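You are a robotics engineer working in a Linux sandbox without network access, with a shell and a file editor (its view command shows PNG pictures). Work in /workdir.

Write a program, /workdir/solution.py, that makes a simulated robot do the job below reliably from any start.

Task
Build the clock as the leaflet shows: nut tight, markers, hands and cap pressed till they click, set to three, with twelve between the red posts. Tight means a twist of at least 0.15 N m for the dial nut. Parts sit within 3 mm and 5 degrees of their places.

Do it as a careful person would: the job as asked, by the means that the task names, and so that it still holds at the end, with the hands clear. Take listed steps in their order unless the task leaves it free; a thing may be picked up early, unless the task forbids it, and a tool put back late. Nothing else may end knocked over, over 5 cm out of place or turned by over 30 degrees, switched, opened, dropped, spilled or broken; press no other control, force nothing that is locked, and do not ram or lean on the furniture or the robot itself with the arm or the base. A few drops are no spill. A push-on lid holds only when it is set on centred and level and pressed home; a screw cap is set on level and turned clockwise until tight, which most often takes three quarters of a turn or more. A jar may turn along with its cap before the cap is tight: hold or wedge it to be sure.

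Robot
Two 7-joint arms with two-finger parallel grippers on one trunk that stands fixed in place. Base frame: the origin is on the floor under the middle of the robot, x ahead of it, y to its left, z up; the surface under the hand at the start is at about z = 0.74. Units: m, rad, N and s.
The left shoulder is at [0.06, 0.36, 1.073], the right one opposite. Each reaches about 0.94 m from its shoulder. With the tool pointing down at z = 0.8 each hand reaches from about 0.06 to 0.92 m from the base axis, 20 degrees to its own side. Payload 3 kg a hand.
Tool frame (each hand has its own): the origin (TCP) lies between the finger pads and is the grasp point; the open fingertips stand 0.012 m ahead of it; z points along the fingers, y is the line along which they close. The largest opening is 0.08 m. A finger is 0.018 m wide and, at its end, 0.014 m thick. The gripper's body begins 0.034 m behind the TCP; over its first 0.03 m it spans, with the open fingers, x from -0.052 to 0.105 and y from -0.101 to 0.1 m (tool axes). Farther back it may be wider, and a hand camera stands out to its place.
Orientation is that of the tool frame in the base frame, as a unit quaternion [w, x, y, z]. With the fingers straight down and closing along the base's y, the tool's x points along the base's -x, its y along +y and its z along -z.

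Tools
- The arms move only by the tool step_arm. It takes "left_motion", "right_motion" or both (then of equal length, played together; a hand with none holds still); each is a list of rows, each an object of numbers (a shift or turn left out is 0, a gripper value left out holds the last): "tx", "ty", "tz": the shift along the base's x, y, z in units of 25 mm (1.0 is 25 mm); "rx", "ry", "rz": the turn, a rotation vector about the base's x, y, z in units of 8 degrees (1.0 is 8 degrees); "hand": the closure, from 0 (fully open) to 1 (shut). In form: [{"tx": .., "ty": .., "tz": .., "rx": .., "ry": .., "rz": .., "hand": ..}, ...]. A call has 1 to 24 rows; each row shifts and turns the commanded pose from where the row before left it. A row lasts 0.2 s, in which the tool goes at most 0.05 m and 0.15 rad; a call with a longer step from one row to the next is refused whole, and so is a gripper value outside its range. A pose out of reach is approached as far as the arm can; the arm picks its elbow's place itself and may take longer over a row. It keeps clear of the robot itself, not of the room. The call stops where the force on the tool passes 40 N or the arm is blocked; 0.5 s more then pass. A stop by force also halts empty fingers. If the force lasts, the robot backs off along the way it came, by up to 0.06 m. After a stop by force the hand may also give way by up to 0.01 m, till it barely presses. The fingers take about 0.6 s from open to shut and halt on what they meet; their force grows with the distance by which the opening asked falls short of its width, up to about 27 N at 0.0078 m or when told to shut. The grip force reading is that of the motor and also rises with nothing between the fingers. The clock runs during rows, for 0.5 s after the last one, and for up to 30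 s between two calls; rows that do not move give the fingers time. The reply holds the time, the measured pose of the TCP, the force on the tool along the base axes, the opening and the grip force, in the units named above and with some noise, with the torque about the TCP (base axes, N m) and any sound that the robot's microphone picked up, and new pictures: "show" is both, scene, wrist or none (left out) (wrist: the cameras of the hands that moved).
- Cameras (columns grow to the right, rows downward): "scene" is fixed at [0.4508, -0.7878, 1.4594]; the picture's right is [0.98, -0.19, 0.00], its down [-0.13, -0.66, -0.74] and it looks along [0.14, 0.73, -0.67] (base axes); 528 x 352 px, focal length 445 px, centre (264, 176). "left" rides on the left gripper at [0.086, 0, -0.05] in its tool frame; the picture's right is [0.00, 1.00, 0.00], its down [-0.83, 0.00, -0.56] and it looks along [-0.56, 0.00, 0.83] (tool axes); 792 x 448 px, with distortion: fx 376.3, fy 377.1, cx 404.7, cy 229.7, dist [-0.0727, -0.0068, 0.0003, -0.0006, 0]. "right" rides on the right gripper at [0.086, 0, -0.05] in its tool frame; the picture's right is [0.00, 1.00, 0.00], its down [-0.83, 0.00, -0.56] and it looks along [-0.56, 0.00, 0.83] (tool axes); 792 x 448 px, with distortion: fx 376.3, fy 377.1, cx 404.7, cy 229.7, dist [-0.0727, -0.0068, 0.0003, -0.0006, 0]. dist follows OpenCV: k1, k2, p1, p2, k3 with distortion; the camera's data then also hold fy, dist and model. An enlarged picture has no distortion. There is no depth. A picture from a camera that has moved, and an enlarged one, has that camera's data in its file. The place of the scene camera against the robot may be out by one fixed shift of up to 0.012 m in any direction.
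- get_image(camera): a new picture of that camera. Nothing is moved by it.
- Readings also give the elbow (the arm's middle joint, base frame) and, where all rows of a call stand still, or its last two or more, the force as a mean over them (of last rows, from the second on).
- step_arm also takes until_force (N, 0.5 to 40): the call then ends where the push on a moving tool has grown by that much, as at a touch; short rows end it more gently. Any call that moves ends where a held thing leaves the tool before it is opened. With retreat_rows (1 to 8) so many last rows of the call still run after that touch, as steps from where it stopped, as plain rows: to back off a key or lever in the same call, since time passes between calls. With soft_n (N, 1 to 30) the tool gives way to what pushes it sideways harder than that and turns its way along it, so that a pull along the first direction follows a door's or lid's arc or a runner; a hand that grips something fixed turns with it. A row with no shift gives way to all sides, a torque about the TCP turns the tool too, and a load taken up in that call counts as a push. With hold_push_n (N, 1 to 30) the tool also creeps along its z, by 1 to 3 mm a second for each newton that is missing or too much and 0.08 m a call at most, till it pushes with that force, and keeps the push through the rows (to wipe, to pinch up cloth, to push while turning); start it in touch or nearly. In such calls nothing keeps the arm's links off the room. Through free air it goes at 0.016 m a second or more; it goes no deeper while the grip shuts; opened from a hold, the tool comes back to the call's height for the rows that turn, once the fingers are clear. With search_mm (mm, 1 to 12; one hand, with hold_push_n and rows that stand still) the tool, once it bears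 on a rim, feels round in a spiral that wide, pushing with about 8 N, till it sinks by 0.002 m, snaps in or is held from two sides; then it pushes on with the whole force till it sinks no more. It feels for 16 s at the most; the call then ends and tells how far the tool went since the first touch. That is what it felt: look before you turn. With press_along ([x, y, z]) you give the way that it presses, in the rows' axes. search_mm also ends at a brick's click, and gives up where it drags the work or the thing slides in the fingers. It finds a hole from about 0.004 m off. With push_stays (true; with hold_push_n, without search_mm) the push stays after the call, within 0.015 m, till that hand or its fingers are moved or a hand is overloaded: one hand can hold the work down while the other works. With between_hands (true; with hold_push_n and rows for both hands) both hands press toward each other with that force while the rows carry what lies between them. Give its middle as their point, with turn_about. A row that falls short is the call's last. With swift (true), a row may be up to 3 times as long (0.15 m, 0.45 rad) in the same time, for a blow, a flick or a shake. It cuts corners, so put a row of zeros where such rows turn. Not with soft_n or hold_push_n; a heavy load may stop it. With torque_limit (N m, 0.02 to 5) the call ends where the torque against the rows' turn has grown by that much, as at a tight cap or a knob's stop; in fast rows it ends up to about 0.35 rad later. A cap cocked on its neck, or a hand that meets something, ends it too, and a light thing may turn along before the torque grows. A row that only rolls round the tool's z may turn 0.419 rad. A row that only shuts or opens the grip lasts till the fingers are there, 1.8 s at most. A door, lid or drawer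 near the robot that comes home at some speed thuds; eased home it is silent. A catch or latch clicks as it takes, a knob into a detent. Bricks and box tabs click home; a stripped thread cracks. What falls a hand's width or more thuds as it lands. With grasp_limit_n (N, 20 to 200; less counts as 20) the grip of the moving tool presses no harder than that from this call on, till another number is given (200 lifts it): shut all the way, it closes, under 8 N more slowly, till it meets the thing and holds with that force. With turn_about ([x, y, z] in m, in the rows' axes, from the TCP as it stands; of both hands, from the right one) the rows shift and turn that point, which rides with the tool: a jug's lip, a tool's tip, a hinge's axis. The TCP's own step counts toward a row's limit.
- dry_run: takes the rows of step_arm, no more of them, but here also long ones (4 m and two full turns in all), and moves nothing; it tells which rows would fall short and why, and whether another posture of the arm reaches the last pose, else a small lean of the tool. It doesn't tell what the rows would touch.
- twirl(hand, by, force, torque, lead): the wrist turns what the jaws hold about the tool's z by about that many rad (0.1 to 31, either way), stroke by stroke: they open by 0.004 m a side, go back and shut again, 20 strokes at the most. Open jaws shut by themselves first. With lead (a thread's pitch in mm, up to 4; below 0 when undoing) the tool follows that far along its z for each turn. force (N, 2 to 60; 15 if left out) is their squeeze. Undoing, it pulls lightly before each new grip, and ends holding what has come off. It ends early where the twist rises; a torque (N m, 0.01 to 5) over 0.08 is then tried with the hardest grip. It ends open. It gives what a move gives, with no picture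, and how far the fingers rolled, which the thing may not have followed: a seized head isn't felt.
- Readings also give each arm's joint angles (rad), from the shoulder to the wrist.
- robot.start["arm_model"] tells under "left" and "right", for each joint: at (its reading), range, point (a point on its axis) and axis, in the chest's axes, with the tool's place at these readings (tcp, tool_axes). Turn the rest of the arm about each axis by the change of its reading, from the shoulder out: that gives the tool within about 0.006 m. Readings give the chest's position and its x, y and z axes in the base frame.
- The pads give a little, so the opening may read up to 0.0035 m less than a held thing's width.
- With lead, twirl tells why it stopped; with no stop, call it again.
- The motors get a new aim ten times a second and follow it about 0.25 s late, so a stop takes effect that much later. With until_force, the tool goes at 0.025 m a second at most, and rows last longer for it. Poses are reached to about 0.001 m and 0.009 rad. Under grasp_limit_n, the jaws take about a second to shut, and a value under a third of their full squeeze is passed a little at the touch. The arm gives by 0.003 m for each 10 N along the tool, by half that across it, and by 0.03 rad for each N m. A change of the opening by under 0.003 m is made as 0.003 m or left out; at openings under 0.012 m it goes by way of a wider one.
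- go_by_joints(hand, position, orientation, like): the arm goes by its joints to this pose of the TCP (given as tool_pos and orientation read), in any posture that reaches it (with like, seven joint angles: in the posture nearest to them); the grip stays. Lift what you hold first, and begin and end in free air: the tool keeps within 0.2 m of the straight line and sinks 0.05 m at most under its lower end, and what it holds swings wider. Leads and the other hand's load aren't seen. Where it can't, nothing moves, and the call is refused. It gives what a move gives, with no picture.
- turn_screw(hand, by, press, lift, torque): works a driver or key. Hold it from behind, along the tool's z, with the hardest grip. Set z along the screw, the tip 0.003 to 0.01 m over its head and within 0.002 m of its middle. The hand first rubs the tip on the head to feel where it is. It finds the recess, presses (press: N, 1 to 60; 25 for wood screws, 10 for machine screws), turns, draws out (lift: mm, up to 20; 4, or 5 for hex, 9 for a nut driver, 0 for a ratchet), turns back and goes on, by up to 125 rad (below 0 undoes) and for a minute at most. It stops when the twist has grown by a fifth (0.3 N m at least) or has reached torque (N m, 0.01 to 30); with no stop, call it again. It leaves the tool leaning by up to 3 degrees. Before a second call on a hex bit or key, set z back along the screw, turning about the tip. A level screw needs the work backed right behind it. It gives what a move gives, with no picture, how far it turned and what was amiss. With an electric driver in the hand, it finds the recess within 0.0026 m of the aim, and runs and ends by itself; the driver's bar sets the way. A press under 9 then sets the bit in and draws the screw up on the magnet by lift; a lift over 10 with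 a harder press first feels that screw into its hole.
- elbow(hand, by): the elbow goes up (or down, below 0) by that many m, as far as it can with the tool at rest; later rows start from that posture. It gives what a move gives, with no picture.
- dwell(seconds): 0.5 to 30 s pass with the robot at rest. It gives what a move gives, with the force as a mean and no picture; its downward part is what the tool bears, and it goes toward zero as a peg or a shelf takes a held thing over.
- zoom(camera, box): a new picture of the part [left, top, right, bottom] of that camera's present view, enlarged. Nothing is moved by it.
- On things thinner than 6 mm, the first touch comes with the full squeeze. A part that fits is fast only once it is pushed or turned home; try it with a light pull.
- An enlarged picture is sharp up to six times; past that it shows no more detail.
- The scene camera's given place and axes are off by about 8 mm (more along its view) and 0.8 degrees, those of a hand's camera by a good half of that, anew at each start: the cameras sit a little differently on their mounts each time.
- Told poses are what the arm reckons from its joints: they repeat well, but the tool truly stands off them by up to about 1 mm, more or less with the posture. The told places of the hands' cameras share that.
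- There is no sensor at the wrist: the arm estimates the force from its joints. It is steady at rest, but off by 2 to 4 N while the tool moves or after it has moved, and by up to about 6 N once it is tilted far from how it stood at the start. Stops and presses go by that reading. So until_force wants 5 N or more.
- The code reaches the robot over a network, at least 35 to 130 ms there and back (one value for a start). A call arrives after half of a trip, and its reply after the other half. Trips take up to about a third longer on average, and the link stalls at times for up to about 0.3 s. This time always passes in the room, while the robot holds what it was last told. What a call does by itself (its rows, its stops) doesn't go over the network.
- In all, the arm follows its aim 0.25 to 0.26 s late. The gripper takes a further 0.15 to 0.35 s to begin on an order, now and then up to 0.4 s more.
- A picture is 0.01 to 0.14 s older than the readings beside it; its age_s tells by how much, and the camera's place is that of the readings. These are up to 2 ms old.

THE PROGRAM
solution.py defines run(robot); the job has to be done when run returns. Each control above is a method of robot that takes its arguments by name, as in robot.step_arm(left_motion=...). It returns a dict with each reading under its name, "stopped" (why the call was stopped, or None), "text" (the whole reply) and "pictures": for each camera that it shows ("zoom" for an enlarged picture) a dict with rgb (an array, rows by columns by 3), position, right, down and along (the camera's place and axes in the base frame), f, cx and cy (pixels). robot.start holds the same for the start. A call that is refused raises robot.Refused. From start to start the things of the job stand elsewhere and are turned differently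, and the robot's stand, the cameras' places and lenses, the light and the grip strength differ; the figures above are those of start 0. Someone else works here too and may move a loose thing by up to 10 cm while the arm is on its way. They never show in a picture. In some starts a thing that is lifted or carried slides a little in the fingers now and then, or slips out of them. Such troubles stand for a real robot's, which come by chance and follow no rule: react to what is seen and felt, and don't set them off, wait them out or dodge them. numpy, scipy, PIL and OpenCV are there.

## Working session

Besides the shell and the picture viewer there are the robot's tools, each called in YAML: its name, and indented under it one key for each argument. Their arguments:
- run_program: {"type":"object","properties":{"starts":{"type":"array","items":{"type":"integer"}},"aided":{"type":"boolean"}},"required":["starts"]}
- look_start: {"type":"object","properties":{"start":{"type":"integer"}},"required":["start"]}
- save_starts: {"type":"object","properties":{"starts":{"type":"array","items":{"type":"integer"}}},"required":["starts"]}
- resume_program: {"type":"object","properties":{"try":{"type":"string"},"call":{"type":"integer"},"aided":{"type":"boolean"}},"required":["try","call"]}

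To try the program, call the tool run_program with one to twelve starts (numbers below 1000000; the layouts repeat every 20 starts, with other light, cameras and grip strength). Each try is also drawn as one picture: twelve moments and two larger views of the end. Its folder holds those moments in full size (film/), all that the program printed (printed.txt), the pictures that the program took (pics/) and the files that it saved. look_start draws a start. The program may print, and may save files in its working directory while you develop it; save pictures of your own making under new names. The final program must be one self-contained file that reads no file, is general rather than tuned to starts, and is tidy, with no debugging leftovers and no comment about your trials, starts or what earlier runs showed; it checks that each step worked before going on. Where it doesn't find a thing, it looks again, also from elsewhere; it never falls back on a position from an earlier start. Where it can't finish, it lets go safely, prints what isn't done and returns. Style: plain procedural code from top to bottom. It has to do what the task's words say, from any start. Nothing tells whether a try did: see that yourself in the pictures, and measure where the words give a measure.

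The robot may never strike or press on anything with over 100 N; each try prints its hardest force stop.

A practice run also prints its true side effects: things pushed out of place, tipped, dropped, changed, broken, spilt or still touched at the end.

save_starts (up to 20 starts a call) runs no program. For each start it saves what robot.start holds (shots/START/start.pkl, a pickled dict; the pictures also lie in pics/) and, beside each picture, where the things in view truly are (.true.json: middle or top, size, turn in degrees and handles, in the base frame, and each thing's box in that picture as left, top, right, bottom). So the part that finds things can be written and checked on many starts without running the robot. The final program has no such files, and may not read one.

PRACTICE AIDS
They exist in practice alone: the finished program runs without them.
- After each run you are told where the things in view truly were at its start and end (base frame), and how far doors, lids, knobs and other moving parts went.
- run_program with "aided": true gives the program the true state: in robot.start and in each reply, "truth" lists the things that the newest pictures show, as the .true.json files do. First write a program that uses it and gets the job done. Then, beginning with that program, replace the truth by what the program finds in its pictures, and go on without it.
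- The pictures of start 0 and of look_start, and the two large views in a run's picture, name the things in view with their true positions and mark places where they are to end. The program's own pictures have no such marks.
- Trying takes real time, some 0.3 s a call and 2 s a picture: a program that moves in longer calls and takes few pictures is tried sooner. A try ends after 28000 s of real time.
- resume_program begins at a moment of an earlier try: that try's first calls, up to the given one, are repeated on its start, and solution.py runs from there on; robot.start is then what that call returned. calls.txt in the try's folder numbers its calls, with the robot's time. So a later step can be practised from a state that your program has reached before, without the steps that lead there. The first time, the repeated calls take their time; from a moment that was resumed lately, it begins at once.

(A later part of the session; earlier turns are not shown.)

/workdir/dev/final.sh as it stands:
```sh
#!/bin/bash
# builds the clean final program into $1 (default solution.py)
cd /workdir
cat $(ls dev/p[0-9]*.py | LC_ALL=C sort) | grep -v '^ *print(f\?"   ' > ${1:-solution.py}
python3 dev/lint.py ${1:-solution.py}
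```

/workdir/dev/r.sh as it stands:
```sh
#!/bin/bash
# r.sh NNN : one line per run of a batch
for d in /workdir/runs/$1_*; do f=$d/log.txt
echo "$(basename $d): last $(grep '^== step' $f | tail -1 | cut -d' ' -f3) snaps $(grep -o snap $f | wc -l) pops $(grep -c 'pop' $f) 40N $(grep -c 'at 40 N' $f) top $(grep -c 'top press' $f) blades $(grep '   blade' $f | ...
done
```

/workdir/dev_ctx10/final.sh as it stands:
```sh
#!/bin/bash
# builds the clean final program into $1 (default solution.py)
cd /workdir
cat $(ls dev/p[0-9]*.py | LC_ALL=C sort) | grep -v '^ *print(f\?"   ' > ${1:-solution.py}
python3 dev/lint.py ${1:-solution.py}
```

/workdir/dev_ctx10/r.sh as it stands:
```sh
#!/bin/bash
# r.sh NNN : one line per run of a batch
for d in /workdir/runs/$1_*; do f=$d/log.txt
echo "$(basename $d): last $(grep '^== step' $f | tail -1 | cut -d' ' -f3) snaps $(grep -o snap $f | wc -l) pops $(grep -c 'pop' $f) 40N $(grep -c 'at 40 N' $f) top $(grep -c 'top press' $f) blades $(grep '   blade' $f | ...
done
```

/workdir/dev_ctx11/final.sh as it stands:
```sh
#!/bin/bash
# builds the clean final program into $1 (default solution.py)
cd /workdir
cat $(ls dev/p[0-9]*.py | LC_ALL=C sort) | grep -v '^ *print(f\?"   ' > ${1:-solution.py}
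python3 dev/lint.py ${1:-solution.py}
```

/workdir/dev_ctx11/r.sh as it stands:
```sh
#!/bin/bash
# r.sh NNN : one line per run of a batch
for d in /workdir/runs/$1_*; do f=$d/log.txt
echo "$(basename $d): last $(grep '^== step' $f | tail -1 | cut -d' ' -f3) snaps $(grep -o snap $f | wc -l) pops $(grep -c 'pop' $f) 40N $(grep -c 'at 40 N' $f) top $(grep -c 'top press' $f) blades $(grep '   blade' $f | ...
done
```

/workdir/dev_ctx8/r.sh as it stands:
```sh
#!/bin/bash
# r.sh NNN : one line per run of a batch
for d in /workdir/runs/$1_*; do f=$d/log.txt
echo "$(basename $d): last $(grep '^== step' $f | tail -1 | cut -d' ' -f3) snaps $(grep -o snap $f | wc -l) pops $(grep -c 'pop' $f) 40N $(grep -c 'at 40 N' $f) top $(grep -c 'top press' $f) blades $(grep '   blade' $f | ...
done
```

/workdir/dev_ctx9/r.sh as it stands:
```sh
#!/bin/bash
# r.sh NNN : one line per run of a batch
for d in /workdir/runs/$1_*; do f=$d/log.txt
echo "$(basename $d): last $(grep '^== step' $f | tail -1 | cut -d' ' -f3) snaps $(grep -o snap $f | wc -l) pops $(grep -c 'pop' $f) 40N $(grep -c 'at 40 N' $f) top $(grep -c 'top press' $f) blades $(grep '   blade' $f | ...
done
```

```bash
cd /workdir; dev/r.sh 067; for d in runs/067_*; do echo "== $d"; grep -nE 'CHAOS|Trouble|Warning|leant|thud|passed its limit|EY0.4[4-9]|GAVE|Traceback' $d/log.txt | cut -c1-170 | head -30; done
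```

```text
067_start193: last 23 snaps 15 pops 0 40N 0 top 3 blades -0.4 -0.5 -1.9 -0.4  minfinal 0.77 twist -4.4/True 
067_start195: last 23 snaps 15 pops 0 40N 0 top 3 blades -7.2 -0.6 0.4 -0.3 -0.8  minfinal 0.8 twist -3.3/True 
067_start196: last 23 snaps 15 pops 0 40N 2 top 2 blades -0.8 0.4 -0.7 -0.1  minfinal 0.79 twist -2.3/True 
067_start200: last 23 snaps 15 pops 0 40N 1 top 3 blades -0.1 -0.2 -1.3 -0.6  minfinal 0.8 twist -2.2/True 
067_start201: last 23 snaps 15 pops 0 40N 0 top 3 blades 0.2 -0.3 0.1 -0.2  minfinal 0.78 twist -3.9/True 
067_start202: last 23 snaps 15 pops 0 40N 0 top 3 blades 0.5 0.0 0.2 -0.6  minfinal 0.8 twist -15.0/False -1.2/True 
== runs/067_start193
50:   CHAOS raise measure_held_movement
51:Trouble with the movement: injected in measure_held_movement
54:   CHAOS raise cradle_view
55:Trouble with the movement: injected in cradle_view
78:   CHAOS blank measure_part
205:   CHAOS raise measure_part
206:Trouble with the dial nut: injected in measure_part
214:   CHAOS blank measure_dial
216:Trouble with the dial nut: the panel is not where it was
300:   CHAOS blank measure_part
529:   CHAOS raise measure_dial
530:Trouble with the small marker 5: injected in measure_dial
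660:   CHAOS raise over_shaft
661:Trouble with the hour hand: injected in over_shaft
== runs/067_start195
51:   CHAOS raise measure_held_movement
52:Trouble with the movement: injected in measure_held_movement
56:   CHAOS raise cradle_view
57:Trouble with the movement: injected in cradle_view
82:   CHAOS blank measure_part
207:   CHAOS raise measure_part
208:Trouble with the dial nut: injected in measure_part
215:   CHAOS blank measure_dial
217:Trouble with the dial nut: the panel is not where it was
300:   CHAOS blank measure_part
535:   CHAOS raise measure_part
536:Trouble with the small marker 5: injected in measure_part
659:   CHAOS raise measure_part
660:Trouble with the hour hand: injected in measure_part
791:   CHAOS raise over_shaft
792:Trouble with the cap: injected in over_shaft
816:   CHAOS raise measure_dial
817:Trouble with the last look at the clock: injected in measure_dial
== runs/067_start196
50:   CHAOS raise measure_held_movement
51:Trouble with the movement: injected in measure_held_movement
54:   CHAOS raise cradle_view
55:Trouble with the movement: injected in cradle_view
78:   CHAOS blank measure_part
104:  #157 t203 step_arm 8 {'hold_push_n': 8, 'press_along': [0, 0, -1], 'search_mm': 2.5} l [521.3 -55.8 802. ] F[-2.  1.  3.] w25.0 the left tool went since the first t
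207:   CHAOS raise measure_part
208:Trouble with the dial nut: injected in measure_part
216:   CHAOS blank measure_dial
218:Trouble with the dial nut: the panel is not where it was
306:   CHAOS blank measure_part
532:   CHAOS raise measure_dial
533:Trouble with the small marker 5: injected in measure_dial
680:   CHAOS raise measure_part
681:Trouble with the minute hand: injected in measure_part
726:  #843 t1197 step_arm 8 {'hold_push_n': 30, 'press_along': [0, 0, -1]} l [521.8 -58.  842.1] F[-0.  0.  2.] w5.2 heard: snap  stopped in row 4 (left hand): the force 
== runs/067_start200
50:   CHAOS raise measure_held_movement
51:Trouble with the movement: injected in measure_held_movement
54:   CHAOS raise cradle_view
55:Trouble with the movement: injected in cradle_view
77:   CHAOS blank measure_part
127:   CHAOS blank measure_panel
210:   CHAOS raise part_at
211:Trouble with the brass washer: injected in part_at
218:   CHAOS blank measure_dial
220:Trouble with the brass washer: the panel is not where it was
239:   CHAOS raise measure_part
240:Trouble with the dial nut: injected in measure_part
242:   CHAOS blank cradle_view
368:  #482 t675 step_arm 8 {'hold_push_n': 20, 'press_along': [0, 0, -1]} r [ 671.5 -186.9  812.5] F[ 0. -1.  1.] w14.4  stopped in row 4 (right hand): the force on the t
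444:   CHAOS raise measure_part
445:Trouble with the small marker 1: injected in measure_part
720:   CHAOS raise measure_part
721:Trouble with the minute hand: injected in measure_part
== runs/067_start201
51:   CHAOS raise measure_held_movement
52:Trouble with the movement: injected in measure_held_movement
56:   CHAOS raise cradle_view
57:Trouble with the movement: injected in cradle_view
83:   CHAOS blank measure_part
211:   CHAOS raise measure_part
212:Trouble with the dial nut: injected in measure_part
219:   CHAOS blank measure_dial
221:Trouble with the dial nut: the panel is not where it was
310:   CHAOS blank measure_part
537:   CHAOS raise measure_part
538:Trouble with the small marker 5: injected in measure_part
667:   CHAOS raise measure_part
668:Trouble with the hour hand: injected in measure_part
789:   CHAOS raise over_shaft
790:Trouble with the cap: injected in over_shaft
813:   CHAOS raise measure_dial
814:Trouble with the last look at the clock: injected in measure_dial
== runs/067_start202
50:   CHAOS raise measure_held_movement
51:Trouble with the movement: injected in measure_held_movement
54:   CHAOS raise cradle_view
55:Trouble with the movement: injected in cradle_view
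80:   CHAOS blank measure_part
208:   CHAOS raise measure_part
209:Trouble with the dial nut: injected in measure_part
216:   CHAOS blank measure_dial
218:Trouble with the dial nut: the panel is not where it was
330:   CHAOS blank measure_part
554:   CHAOS raise measure_part
555:Trouble with the small marker 5: injected in measure_part
684:   CHAOS raise measure_part
685:Trouble with the hour hand: injected in measure_part
804:   CHAOS raise over_shaft
805:Trouble with the cap: injected in over_shaft
828:   CHAOS raise measure_dial
829:Trouble with the last look at the clock: injected in measure_dial
```

```bash
cd /workdir; dev/final.sh; diff tmp/final_v1.py solution.py; grep -nE "open\(|pickle|truth|import " solution.py; python3 -m pyflakes solution.py
```

```text
unused globals: []
unused local blade_outline {'eye'}
unused local hole_outline {'eye'}
unused local guides_outline {'eye'}
unused local leaflet_outline {'eye'}
W one-sided: {}
2421 lines; longest 130 ; over 130: []
967,971c967,970
< def leaning(pose, angles, count=12):
<     """A pose and the same one tipped by each angle to all sides, about the middle of the movement's case."""
<     middle = frame((0, 0, CASE_HEIGHT / 2))
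<     return [pose] + [pose @ middle @ frame(rotation=turn(angle * axis)) @ inverse(middle)
<                      for angle in angles for axis in heading(np.arange(count) * 2 * np.pi / count)]
---
> def leaning(pose, angles, count):
>     """The movement's pose tipped about the middle of its case by each angle, to so many sides."""
>     return [tipped(pose, angle * axis, CASE_HEIGHT / 2 * UP)
>             for angle in angles for axis in heading(np.arange(count) * 2 * np.pi / count)]
990,1002c989,1009
< def fit_movement(views, rough):
<     """The movement, level or tipped, with x toward its hanger, and the share of its outline that was seen."""
<     best, best_seen = rough, 0.0
<     for lift in (-8 * MM, -2 * MM, 4 * MM):
<         poses = leaning(frame(lift * UP) @ rough, np.arange(6, 32, 6) * DEG, 16)
<         pose = search(views, case_outline, poses, 12 * MM, 2 * MM)[0]
<         pose = search(views, case_outline, turned(pose, np.arange(0, 90, 3) * DEG), 4 * MM, 2 * MM)[0]
<         pose = fit(views, case_outline, pose, doubts(3 * MM, 3 * MM, 5 * DEG, 5 * DEG), 5 * MM)[0]
<         pose = search(views, movement_outline, turned(pose, np.arange(4) * np.pi / 2), 0, MM)[0]
<         pose, seen = fit(views, movement_outline, pose, doubts(2 * MM, 2 * MM, 3 * DEG, 3 * DEG), 1.5 * MM)
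<         if seen > best_seen:
<             best, best_seen = pose, seen
<     return best, best_seen
---
> def fit_case(views, poses):
>     """Fits the movement near the best of these poses, with x toward its hanger. Also returns the share that was seen."""
>     pose = search(views, case_outline, poses, 12 * MM, 2 * MM)[0]
>     pose = search(views, case_outline, turned(pose, np.arange(0, 90, 3) * DEG), 4 * MM, 2 * MM)[0]
>     pose = fit(views, case_outline, pose, doubts(3 * MM, 3 * MM, 5 * DEG, 5 * DEG), 5 * MM)[0]
>     pose = search(views, movement_outline, turned(pose, np.arange(4) * np.pi / 2), 0, MM)[0]
>     poses = [frame(up * MM * UP) @ leant for up in (-2, 0, 2) for spun in turned(pose, np.arange(-6, 7, 3) * DEG)
>              for leant in [spun, *leaning(spun, [3 * DEG], 6)]]
>     pose = search(views, movement_outline, poses, 2 * MM, MM)[0]
>     return fit(views, movement_outline, pose, doubts(2 * MM, 2 * MM, 3 * DEG, 3 * DEG), 1.5 * MM)
> 
> 
> def fit_movement(views, rough, ray):
>     """Fits the movement, level or tipped, at any height along a ray through a rough pose."""
>     fits = []
>     for lift in sorted(np.arange(-12, 50, 6) * MM, key=abs):
>         level = frame(lift * ray / ray[2]) @ rough
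>         fits += [fit_case(views, [level]), fit_case(views, leaning(level, np.arange(6, 32, 6) * DEG, 16))]
>         if max(seen for _, seen in fits) > 0.8:
>             break
>     return max(fits, key=lambda item: item[1])
1291c1298
< def measure_movement(hand, rough):
---
> def measure_movement(hand, rough, ray=UP):
1298c1305
<     pose, seen = fit_movement(views, rough)
---
>     pose, seen = fit_movement(views, rough, ray)
1349a1357
>     """Looks around for the movement, and closely at what may be it within the hand's reach."""
1352,1354c1360,1364
<             pose = measure_movement(hand, rough)
<             if pose is not None:
<                 return pose
---
>             spot = rough[:3, 3]
>             if is_in_front(spot) and azimuth(hand, spot) < 55 * DEG and spare_reach(hand, pose_at(spot + CARRY * UP)) > 0:
>                 pose = measure_movement(hand, rough, view.camera[:3, 3] - spot)
>                 if pose is not None:
>                     return pose
2310,2311c2320
<         flat = abs(panel[2, 3] - W.panel[2, 3]) < 1.5 * MM and lean_of(panel) < 1.2 * DEG
<         if flat and apart(panel[:3, 3], W.cradle[:3, 3]) < 3 * MM:
---
>         if abs(panel[2, 3] - W.panel[2, 3]) < 2 * MM and lean_of(panel) < 1.2 * DEG:  # so low, it is between the guides
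2:from functools import partial
3:from itertools import dropwhile, islice, permutations
4:from types import SimpleNamespace
6:import cv2
7:import numpy as np
8:from scipy.ndimage import gaussian_filter1d, maximum_filter
9:from scipy.optimize import least_squares
10:from scipy.spatial.transform import Rotation
python3.13: No module named pyflakes
```

run_program:
  starts: [203,204,205,206,207,208]

```text
start 203: the program ran to its end; ended at 1155 s after 788 calls; force stops 1, the hardest at 40 N; side effects: none; picture: runs/068_start203/film.png
truly, at the start (base frame, m): clock cradle middle [0.636, -0.062, 0.772], turned 4.0 degrees; clock movement middle [0.566, -0.305, 0.779], turned 93.0 degrees; rubber washer middle [0.713, 0.261, 0.758], turned -89.0 degrees; poured panel middle [0.739, -0.351, 0.792], turned -95.0 degrees; brass washer middle [0.714, 0.207, 0.757], turned -89.0 degrees; dial nut middle [0.714, 0.152, 0.753], turned -89.0 degrees; large marker middle [0.558, 0.259, 0.761], turned -89.0 degrees; small marker middle [0.602, 0.259, 0.761], turned -89.0 degrees; small marker middle [0.603, 0.213, 0.761], turned -89.0 degrees; large marker middle [0.559, 0.213, 0.761], turned -89.0 degrees; small marker middle [0.603, 0.167, 0.761], turned -89.0 degrees; small marker middle [0.604, 0.121, 0.761], turned -89.0 degrees; large marker middle [0.559, 0.167, 0.761], turned -89.0 degrees; small marker middle [0.646, 0.26, 0.761], turned -89.0 degrees; small marker middle [0.647, 0.214, 0.761], turned -89.0 degrees; large marker middle [0.56, 0.121, 0.761], turned -89.0 degrees
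truly, at the end (base frame, m): clock cradle middle [0.635, -0.064, 0.772], turned 4.0 degrees; clock movement middle [0.635, -0.054, 0.804], turned 4.0 degrees; rubber washer middle [0.636, -0.064, 0.792], turned -91.0 degrees; poured panel middle [0.636, -0.064, 0.797], turned -86.0 degrees; brass washer middle [0.636, -0.064, 0.801], turned -90.0 degrees; dial nut middle [0.636, -0.064, 0.807], turned -84.0 degrees; large marker middle [0.63, 0.009, 0.802], turned -89.0 degrees; small marker middle [0.575, -0.105, 0.802], turned -89.0 degrees; small marker middle [0.595, -0.003, 0.802], turned -89.0 degrees; large marker middle [0.708, -0.059, 0.802], turned -89.0 degrees; small marker middle [0.57, -0.032, 0.802], turned -89.0 degrees; small marker middle [0.668, 0.002, 0.802], turned -29.0 degrees; large marker middle [0.563, -0.069, 0.802], turned -89.0 degrees; small marker middle [0.701, -0.096, 0.802], turned -88.0 degrees; small marker middle [0.677, -0.124, 0.802], turned -89.0 degrees; large marker middle [0.641, -0.137, 0.802], turned -45.0 degrees
The hour hand is 1.0 degrees off 3.
The minute hand is 2.1 degrees off 12.
The clock is built and set to three.

start 204: the program ran to its end; ended at 1333 s after 802 calls; force stops 0; side effects: none; picture: runs/068_start204/film.png
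truly, at the start (base frame, m): clock cradle middle [0.678, -0.002, 0.772], turned -9.0 degrees; clock movement middle [0.453, -0.184, 0.776], turned 49.0 degrees; rubber washer middle [0.66, 0.314, 0.758], turned -90.0 degrees; poured panel middle [0.685, -0.246, 0.792], turned -88.0 degrees; brass washer middle [0.66, 0.26, 0.757], turned -90.0 degrees; dial nut middle [0.66, 0.205, 0.753], turned -90.0 degrees; large marker middle [0.505, 0.314, 0.761], turned -90.0 degrees; small marker middle [0.549, 0.314, 0.761], turned -90.0 degrees; small marker middle [0.549, 0.268, 0.761], turned -90.0 degrees; large marker middle [0.505, 0.268, 0.761], turned -90.0 degrees; small marker middle [0.549, 0.222, 0.761], turned -90.0 degrees; small marker middle [0.549, 0.176, 0.761], turned -90.0 degrees; large marker middle [0.505, 0.222, 0.761], turned -90.0 degrees; small marker middle [0.593, 0.314, 0.761], turned -90.0 degrees; small marker middle [0.593, 0.268, 0.761], turned -90.0 degrees; large marker middle [0.505, 0.176, 0.761], turned -90.0 degrees
truly, at the end (base frame, m): clock cradle middle [0.676, -0.003, 0.772], turned -9.0 degrees; clock movement middle [0.678, 0.006, 0.804], turned -10.0 degrees; rubber washer middle [0.677, -0.003, 0.792], turned -96.0 degrees; poured panel middle [0.676, -0.004, 0.797], turned -99.0 degrees; brass washer middle [0.676, -0.004, 0.801], turned -162.0 degrees; dial nut middle [0.676, -0.004, 0.807], turned -144.0 degrees; large marker middle [0.664, -0.076, 0.802], turned -90.0 degrees; small marker middle [0.744, 0.023, 0.802], turned -114.0 degrees; small marker middle [0.607, -0.03, 0.802], turned -90.0 degrees; large marker middle [0.748, -0.015, 0.802], turned -90.0 degrees; small marker middle [0.65, 0.065, 0.802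], turned -90.0 degrees; small marker middle [0.619, 0.043, 0.802], turned -90.0 degrees; large marker middle [0.687, 0.069, 0.802], turned -89.0 degrees; small marker middle [0.732, -0.05, 0.802], turned -90.0 degrees; small marker middle [0.702, -0.072, 0.802], turned -89.0 degrees; large marker middle [0.604, 0.008, 0.802], turned -90.0 degrees
The hour hand is 1.0 degrees off 3.
The minute hand is 1.8 degrees off 12.
The clock is built and set to three.

start 205: the program ran to its end; ended at 1242 s after 821 calls; force stops 0; side effects: none; picture: runs/068_start205/film.png
truly, at the start (base frame, m): clock cradle middle [0.682, -0.064, 0.772], turned 100.0 degrees; clock movement middle [0.457, -0.304, 0.777], turned 18.0 degrees; rubber washer middle [0.651, 0.261, 0.758], turned -88.0 degrees; poured panel middle [0.682, -0.353, 0.792], turned -87.0 degrees; brass washer middle [0.652, 0.207, 0.757], turned -88.0 degrees; dial nut middle [0.654, 0.152, 0.753], turned -88.0 degrees; large marker middle [0.496, 0.257, 0.761], turned -88.0 degrees; small marker middle [0.54, 0.258, 0.761], turned -88.0 degrees; small marker middle [0.541, 0.212, 0.761], turned -88.0 degrees; large marker middle [0.497, 0.211, 0.761], turned -88.0 degrees; small marker middle [0.542, 0.166, 0.761], turned -88.0 degrees; small marker middle [0.543, 0.12, 0.761], turned -88.0 degrees; large marker middle [0.498, 0.165, 0.761], turned -88.0 degrees; small marker middle [0.584, 0.259, 0.761], turned -88.0 degrees; small marker middle [0.585, 0.213, 0.761], turned -88.0 degrees; large marker middle [0.499, 0.119, 0.761], turned -88.0 degrees
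truly, at the end (base frame, m): clock cradle middle [0.682, -0.064, 0.772], turned 100.0 degrees; rubber washer middle [0.683, -0.064, 0.792], turned -71.0 degrees; poured panel middle [0.682, -0.064, 0.797], turned -80.0 degrees; brass washer middle [0.682, -0.064, 0.801], turned -88.0 degrees; dial nut middle [0.682, -0.064, 0.807], turned -111.0 degrees; large marker middle [0.753, -0.051, 0.802], turned -88.0 degrees; small marker middle [0.626, -0.111, 0.802], turned -88.0 degrees; small marker middle [0.634, -0.008, 0.802], turned -88.0 degrees; large marker middle [0.694, -0.136, 0.802], turned -83.0 degrees; small marker middle [0.613, -0.039, 0.802], turned -88.0 degrees; small marker middle [0.729, -0.12, 0.802], turned -73.0 degrees; large marker middle [0.61, -0.077, 0.802], turned -88.0 degrees; small marker middle [0.657, -0.133, 0.802], turned -89.0 degrees; small marker middle [0.737, -0.017, 0.802], turned -89.0 degrees; large marker middle [0.669, 0.008, 0.802], turned -89.0 degrees; small marker middle [0.706, 0.005, 0.802], turned -86.0 degrees
Trouble with the small marker 1: the small marker could not be gripped
Trouble with the small marker 1: the right hand fell short of its goal
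The hour hand is 0.1 degrees off 3.
The minute hand is 1.9 degrees off 12.
The clock is built and set to three.

start 206: the program ran to its end; ended at 1132 s after 738 calls; force stops 0; side effects: none; picture: runs/068_start206/film.png
truly, at the start (base frame, m): clock cradle middle [0.517, -0.105, 0.772], turned 169.0 degrees; clock movement middle [0.373, -0.294, 0.779], turned -98.0 degrees; rubber washer middle [0.51, 0.214, 0.758], turned -90.0 degrees; poured panel middle [0.523, -0.375, 0.792], turned -98.0 degrees; brass washer middle [0.51, 0.16, 0.757], turned -90.0 degrees; dial nut middle [0.51, 0.105, 0.753], turned -90.0 degrees; large marker middle [0.355, 0.214, 0.761], turned -90.0 degrees; small marker middle [0.399, 0.214, 0.761], turned -90.0 degrees; small marker middle [0.399, 0.168, 0.761], turned -90.0 degrees; large marker middle [0.355, 0.168, 0.761], turned -90.0 degrees; small marker middle [0.399, 0.122, 0.761], turned -90.0 degrees; small marker middle [0.399, 0.076, 0.761], turned -90.0 degrees; large marker middle [0.355, 0.122, 0.761], turned -90.0 degrees; small marker middle [0.443, 0.214, 0.761], turned -90.0 degrees; small marker middle [0.443, 0.168, 0.761], turned -90.0 degrees; large marker middle [0.355, 0.076, 0.761], turned -90.0 degrees
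truly, at the end (base frame, m): clock cradle middle [0.517, -0.105, 0.772], turned 169.0 degrees; clock movement middle [0.515, -0.115, 0.804], turned 169.0 degrees; rubber washer middle [0.518, -0.104, 0.792], turned -92.0 degrees; poured panel middle [0.517, -0.105, 0.797], turned -101.0 degrees; brass washer middle [0.517, -0.105, 0.801], turned -92.0 degrees; dial nut middle [0.517, -0.105, 0.807], turned -142.0 degrees; large marker middle [0.446, -0.091, 0.802], turned -90.0 degrees; small marker middle [0.462, -0.057, 0.802], turned -90.0 degrees; small marker middle [0.448, -0.129, 0.802], turned -90.0 degrees; large marker middle [0.504, -0.177, 0.802], turned -90.0 degrees; small marker middle [0.47, -0.16, 0.802], turned -90.0 degrees; small marker middle [0.542, -0.174, 0.802], turned -90.0 degrees; large marker middle [0.531, -0.033, 0.802], turned -90.0 degrees; small marker middle [0.565, -0.049, 0.802], turned -91.0 degrees; small marker middle [0.573, -0.152, 0.802], turned -91.0 degrees; large marker middle [0.589, -0.118, 0.802], turned -91.0 degrees
The hour hand is 0.1 degrees off 3.
The minute hand is 0.1 degrees off 12.
The clock is built and set to three.

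start 207: the program ran to its end; ended at 1365 s after 990 calls; force stops 0; side effects: none; picture: runs/068_start207/film.png
truly, at the start (base frame, m): clock cradle middle [0.57, -0.125, 0.772], turned -85.0 degrees; clock movement middle [0.432, -0.5, 0.77], turned -105.0 degrees; rubber washer middle [0.608, 0.214, 0.758], turned -90.0 degrees; poured panel middle [0.632, -0.362, 0.792], turned -91.0 degrees; brass washer middle [0.608, 0.16, 0.757], turned -90.0 degrees; dial nut middle [0.616, 0.118, 0.753], turned 17.0 degrees; large marker middle [0.453, 0.213, 0.761], turned -90.0 degrees; small marker middle [0.497, 0.213, 0.761], turned -90.0 degrees; small marker middle [0.497, 0.167, 0.761], turned -90.0 degrees; large marker middle [0.453, 0.167, 0.761], turned -90.0 degrees; small marker middle [0.497, 0.121, 0.761], turned -90.0 degrees; small marker middle [0.497, 0.075, 0.761], turned -90.0 degrees; large marker middle [0.453, 0.121, 0.761], turned -90.0 degrees; small marker middle [0.541, 0.213, 0.761], turned -90.0 degrees; small marker middle [0.541, 0.167, 0.761], turned -90.0 degrees; large marker middle [0.453, 0.075, 0.761], turned -90.0 degrees
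truly, at the end (base frame, m): clock cradle middle [0.57, -0.125, 0.772], turned -85.0 degrees; clock movement middle [0.58, -0.125, 0.804], turned -85.0 degrees; rubber washer middle [0.57, -0.126, 0.792], turned -92.0 degrees; poured panel middle [0.571, -0.126, 0.797], turned -85.0 degrees; brass washer middle [0.571, -0.126, 0.801], turned -38.0 degrees; dial nut middle [0.57, -0.126, 0.807], turned -4.0 degrees; large marker middle [0.643, -0.12, 0.802], turned -89.0 degrees; small marker middle [0.505, 0.216, 0.765], turned -86.0 degrees; small marker middle [0.602, -0.06, 0.802], turned 81.0 degrees; large marker middle [0.577, -0.198, 0.802], turned -89.0 degrees; small marker middle [0.54, -0.192, 0.802], turned -78.0 degrees; small marker middle [0.631, -0.084, 0.802], turned -68.0 degrees; large marker middle [0.565, -0.053, 0.802], turned -89.0 degrees; small marker middle [0.637, -0.157, 0.802], turned -81.0 degrees; small marker middle [0.512, -0.167, 0.805], turned -75.0 degrees; large marker middle [0.498, -0.132, 0.802], turned -90.0 degrees
Trouble with the movement: the movement is not where it was
Trouble with the brass washer: the brass washer could not be gripped
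Trouble with the small marker 5: the small marker is not in its place
Trouble with the small marker 6: the small marker does not click
Trouble with the small marker 6: the small marker does not click
Trouble with the small marker 6: the small marker does not click
Trouble with the small marker 6: the small marker is not in its place
Trouble with the small marker 6: the small marker is not in its place
Trouble with the small marker 6: the small marker is not in its place
Not done: small marker 6, small marker 7, small marker 8, hour hand, minute hand, cap, last look at the clock

start 208: the program ran to its end; ended at 1143 s after 769 calls; force stops 0; side effects: none; picture: runs/068_start208/film.png
truly, at the start (base frame, m): clock cradle middle [0.593, -0.129, 0.772], turned -72.0 degrees; clock movement middle [0.516, -0.388, 0.779], turned 1.0 degrees; rubber washer middle [0.66, 0.214, 0.758], turned -90.0 degrees; poured panel middle [0.695, -0.4, 0.792], turned -83.0 degrees; brass washer middle [0.66, 0.16, 0.757], turned -90.0 degrees; dial nut middle [0.648, 0.094, 0.753], turned 12.0 degrees; large marker middle [0.505, 0.214, 0.761], turned -90.0 degrees; small marker middle [0.549, 0.214, 0.761], turned -90.0 degrees; small marker middle [0.549, 0.168, 0.761], turned -90.0 degrees; large marker middle [0.505, 0.168, 0.761], turned -90.0 degrees; small marker middle [0.549, 0.122, 0.761], turned -90.0 degrees; small marker middle [0.549, 0.076, 0.761], turned -90.0 degrees; large marker middle [0.505, 0.122, 0.761], turned -90.0 degrees; small marker middle [0.593, 0.214, 0.761], turned -90.0 degrees; small marker middle [0.593, 0.168, 0.761], turned -90.0 degrees; large marker middle [0.505, 0.076, 0.761], turned -90.0 degrees
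truly, at the end (base frame, m): clock cradle middle [0.591, -0.127, 0.772], turned -73.0 degrees; clock movement middle [0.601, -0.124, 0.804], turned -73.0 degrees; rubber washer middle [0.591, -0.127, 0.792], turned -92.0 degrees; poured panel middle [0.59, -0.127, 0.797], turned -72.0 degrees; brass washer middle [0.591, -0.127, 0.801], turned -137.0 degrees; dial nut middle [0.591, -0.127, 0.807], turned 13.0 degrees; large marker middle [0.568, -0.057, 0.802], turned -90.0 degrees; small marker middle [0.537, -0.077, 0.802], turned -89.0 degrees; small marker middle [0.519, -0.111, 0.802], turned -90.0 degrees; large marker middle [0.66, -0.105, 0.802], turned -88.0 degrees; small marker middle [0.541, -0.181, 0.802], turned -90.0 degrees; small marker middle [0.644, -0.176, 0.802], turned -75.0 degrees; large marker middle [0.612, -0.196, 0.802], turned -90.0 degrees; small marker middle [0.662, -0.142, 0.802], turned -90.0 degrees; small marker middle [0.64, -0.073, 0.802], turned -90.0 degrees; large marker middle [0.521, -0.149, 0.802], turned -96.0 degrees
The hour hand is 0.5 degrees off 3.
The minute hand is 2.1 degrees off 12.
The clock is built and set to three.
```

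View /workdir/runs/068_start207/film.png

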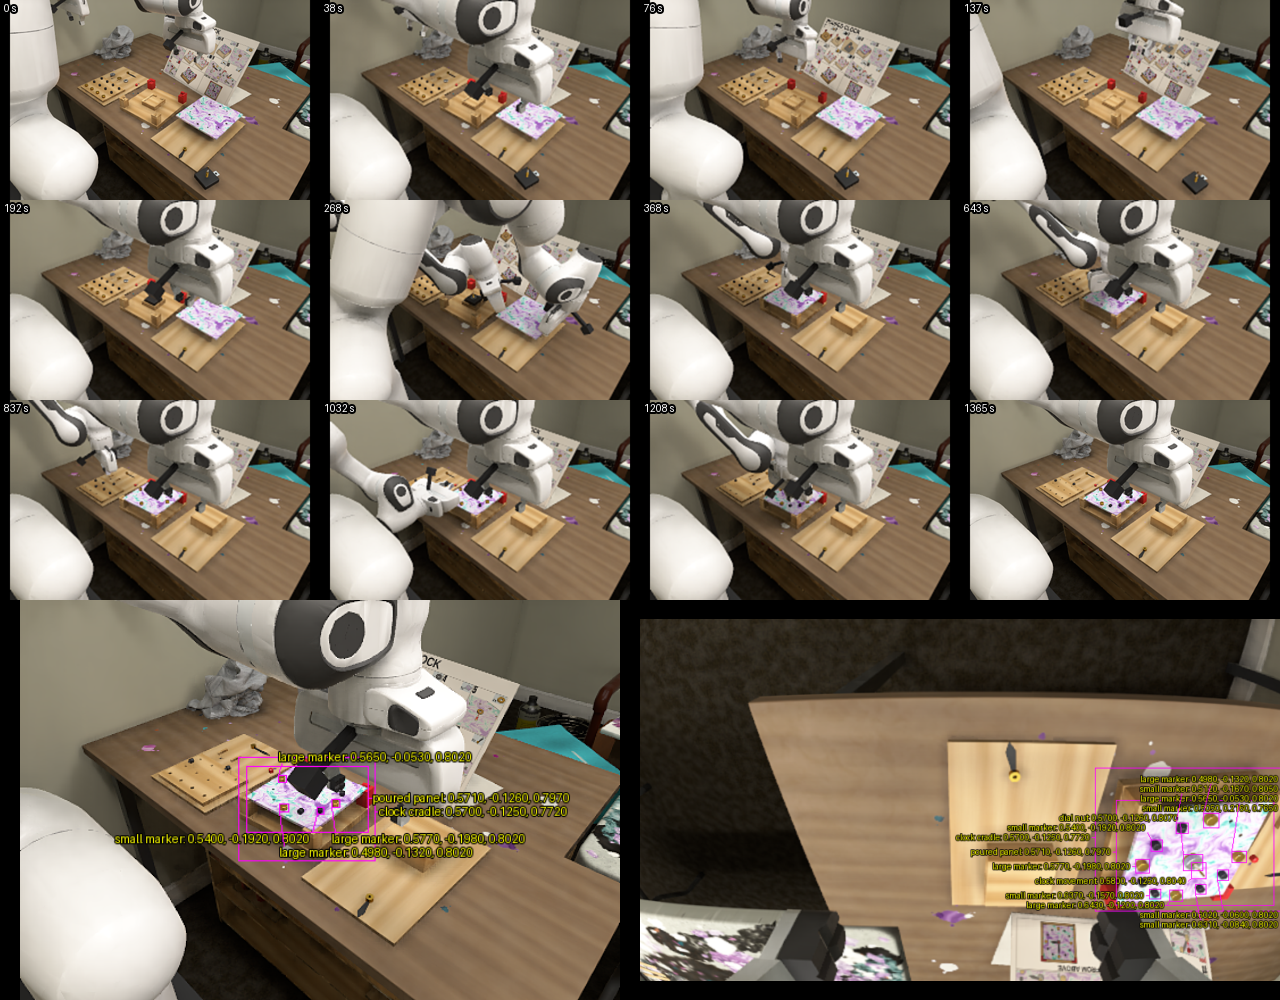

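```bash
cd /workdir; ls runs/068_start207; cat runs/068_start207/printed.txt; ls runs/068_start207/pics | wc -l; sed -n '560,990p' runs/068_start207/calls.txt | cut -c1-150 | head -30; cat dev/fp.py
```

```text
calls.txt
film
film.png
pics
printed.txt
solution.py
Trouble with the movement: the movement is not where it was
Trouble with the brass washer: the brass washer could not be gripped
Trouble with the small marker 5: the small marker is not in its place
Trouble with the small marker 6: the small marker does not click
Trouble with the small marker 6: the small marker does not click
Trouble with the small marker 6: the small marker does not click
Trouble with the small marker 6: the small marker is not in its place
Trouble with the small marker 6: the small marker is not in its place
Trouble with the small marker 6: the small marker is not in its place
Not done: small marker 6, small marker 7, small marker 8, hour hand, minute hand, cap, last look at the clock
478
560 863.8 s step_arm
561 865.7 s step_arm
562 866.8 s dwell
563 866.8 s zoom
564 867.8 s step_arm
565 868.8 s dwell
566 868.9 s zoom
567 869.7 s step_arm
568 871.6 s step_arm
569 872.8 s step_arm
570 874.0 s step_arm
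571 875.1 s step_arm
572 878.9 s step_arm
573 879.6 s step_arm
574 880.6 s dwell
575 880.7 s zoom
576 882.0 s step_arm
577 883.0 s dwell
578 883.1 s zoom
579 884.1 s step_arm
580 886.0 s step_arm
581 888.2 s step_arm
582 890.2 s step_arm
583 891.1 s step_arm
584 891.9 s step_arm
585 892.9 s dwell
586 893.0 s zoom
587 893.2 s zoom
588 894.4 s step_arm
589 895.3 s step_arm
import sys,glob,cv2,numpy as np,os
# fp.py run lo hi cols width : zoom pictures of a final run by call number
run,lo,hi,cols,w=sys.argv[1],*map(int,sys.argv[2:6]); d='/workdir/runs/'+run
zc=[(int(l.split()[0]),l.split()[1]) for l in open(d+'/calls.txt') if l.split()[-1]=='zoom']
fs=sorted(glob.glob(d+'/pics/*_zoom.png'),key=lambda f:int(os.path.basename(f).split('_')[0]))
ims=[cv2.putText(cv2.resize(cv2.imread(f),(w,int(w*.5657)),interpolation=cv2.INTER_AREA),f'#{n} {t}',(5,16),0,.5,(0,255,0),2) for (n,t),f in zip(zc,fs) if lo<=n<=hi]
while len(ims)%cols: ims.append(0*ims[0])
cv2.imwrite('/workdir/tmp/a.png',np.vstack([np.hstack(ims[i:i+cols]) for i in range(0,len(ims),cols)]))
```

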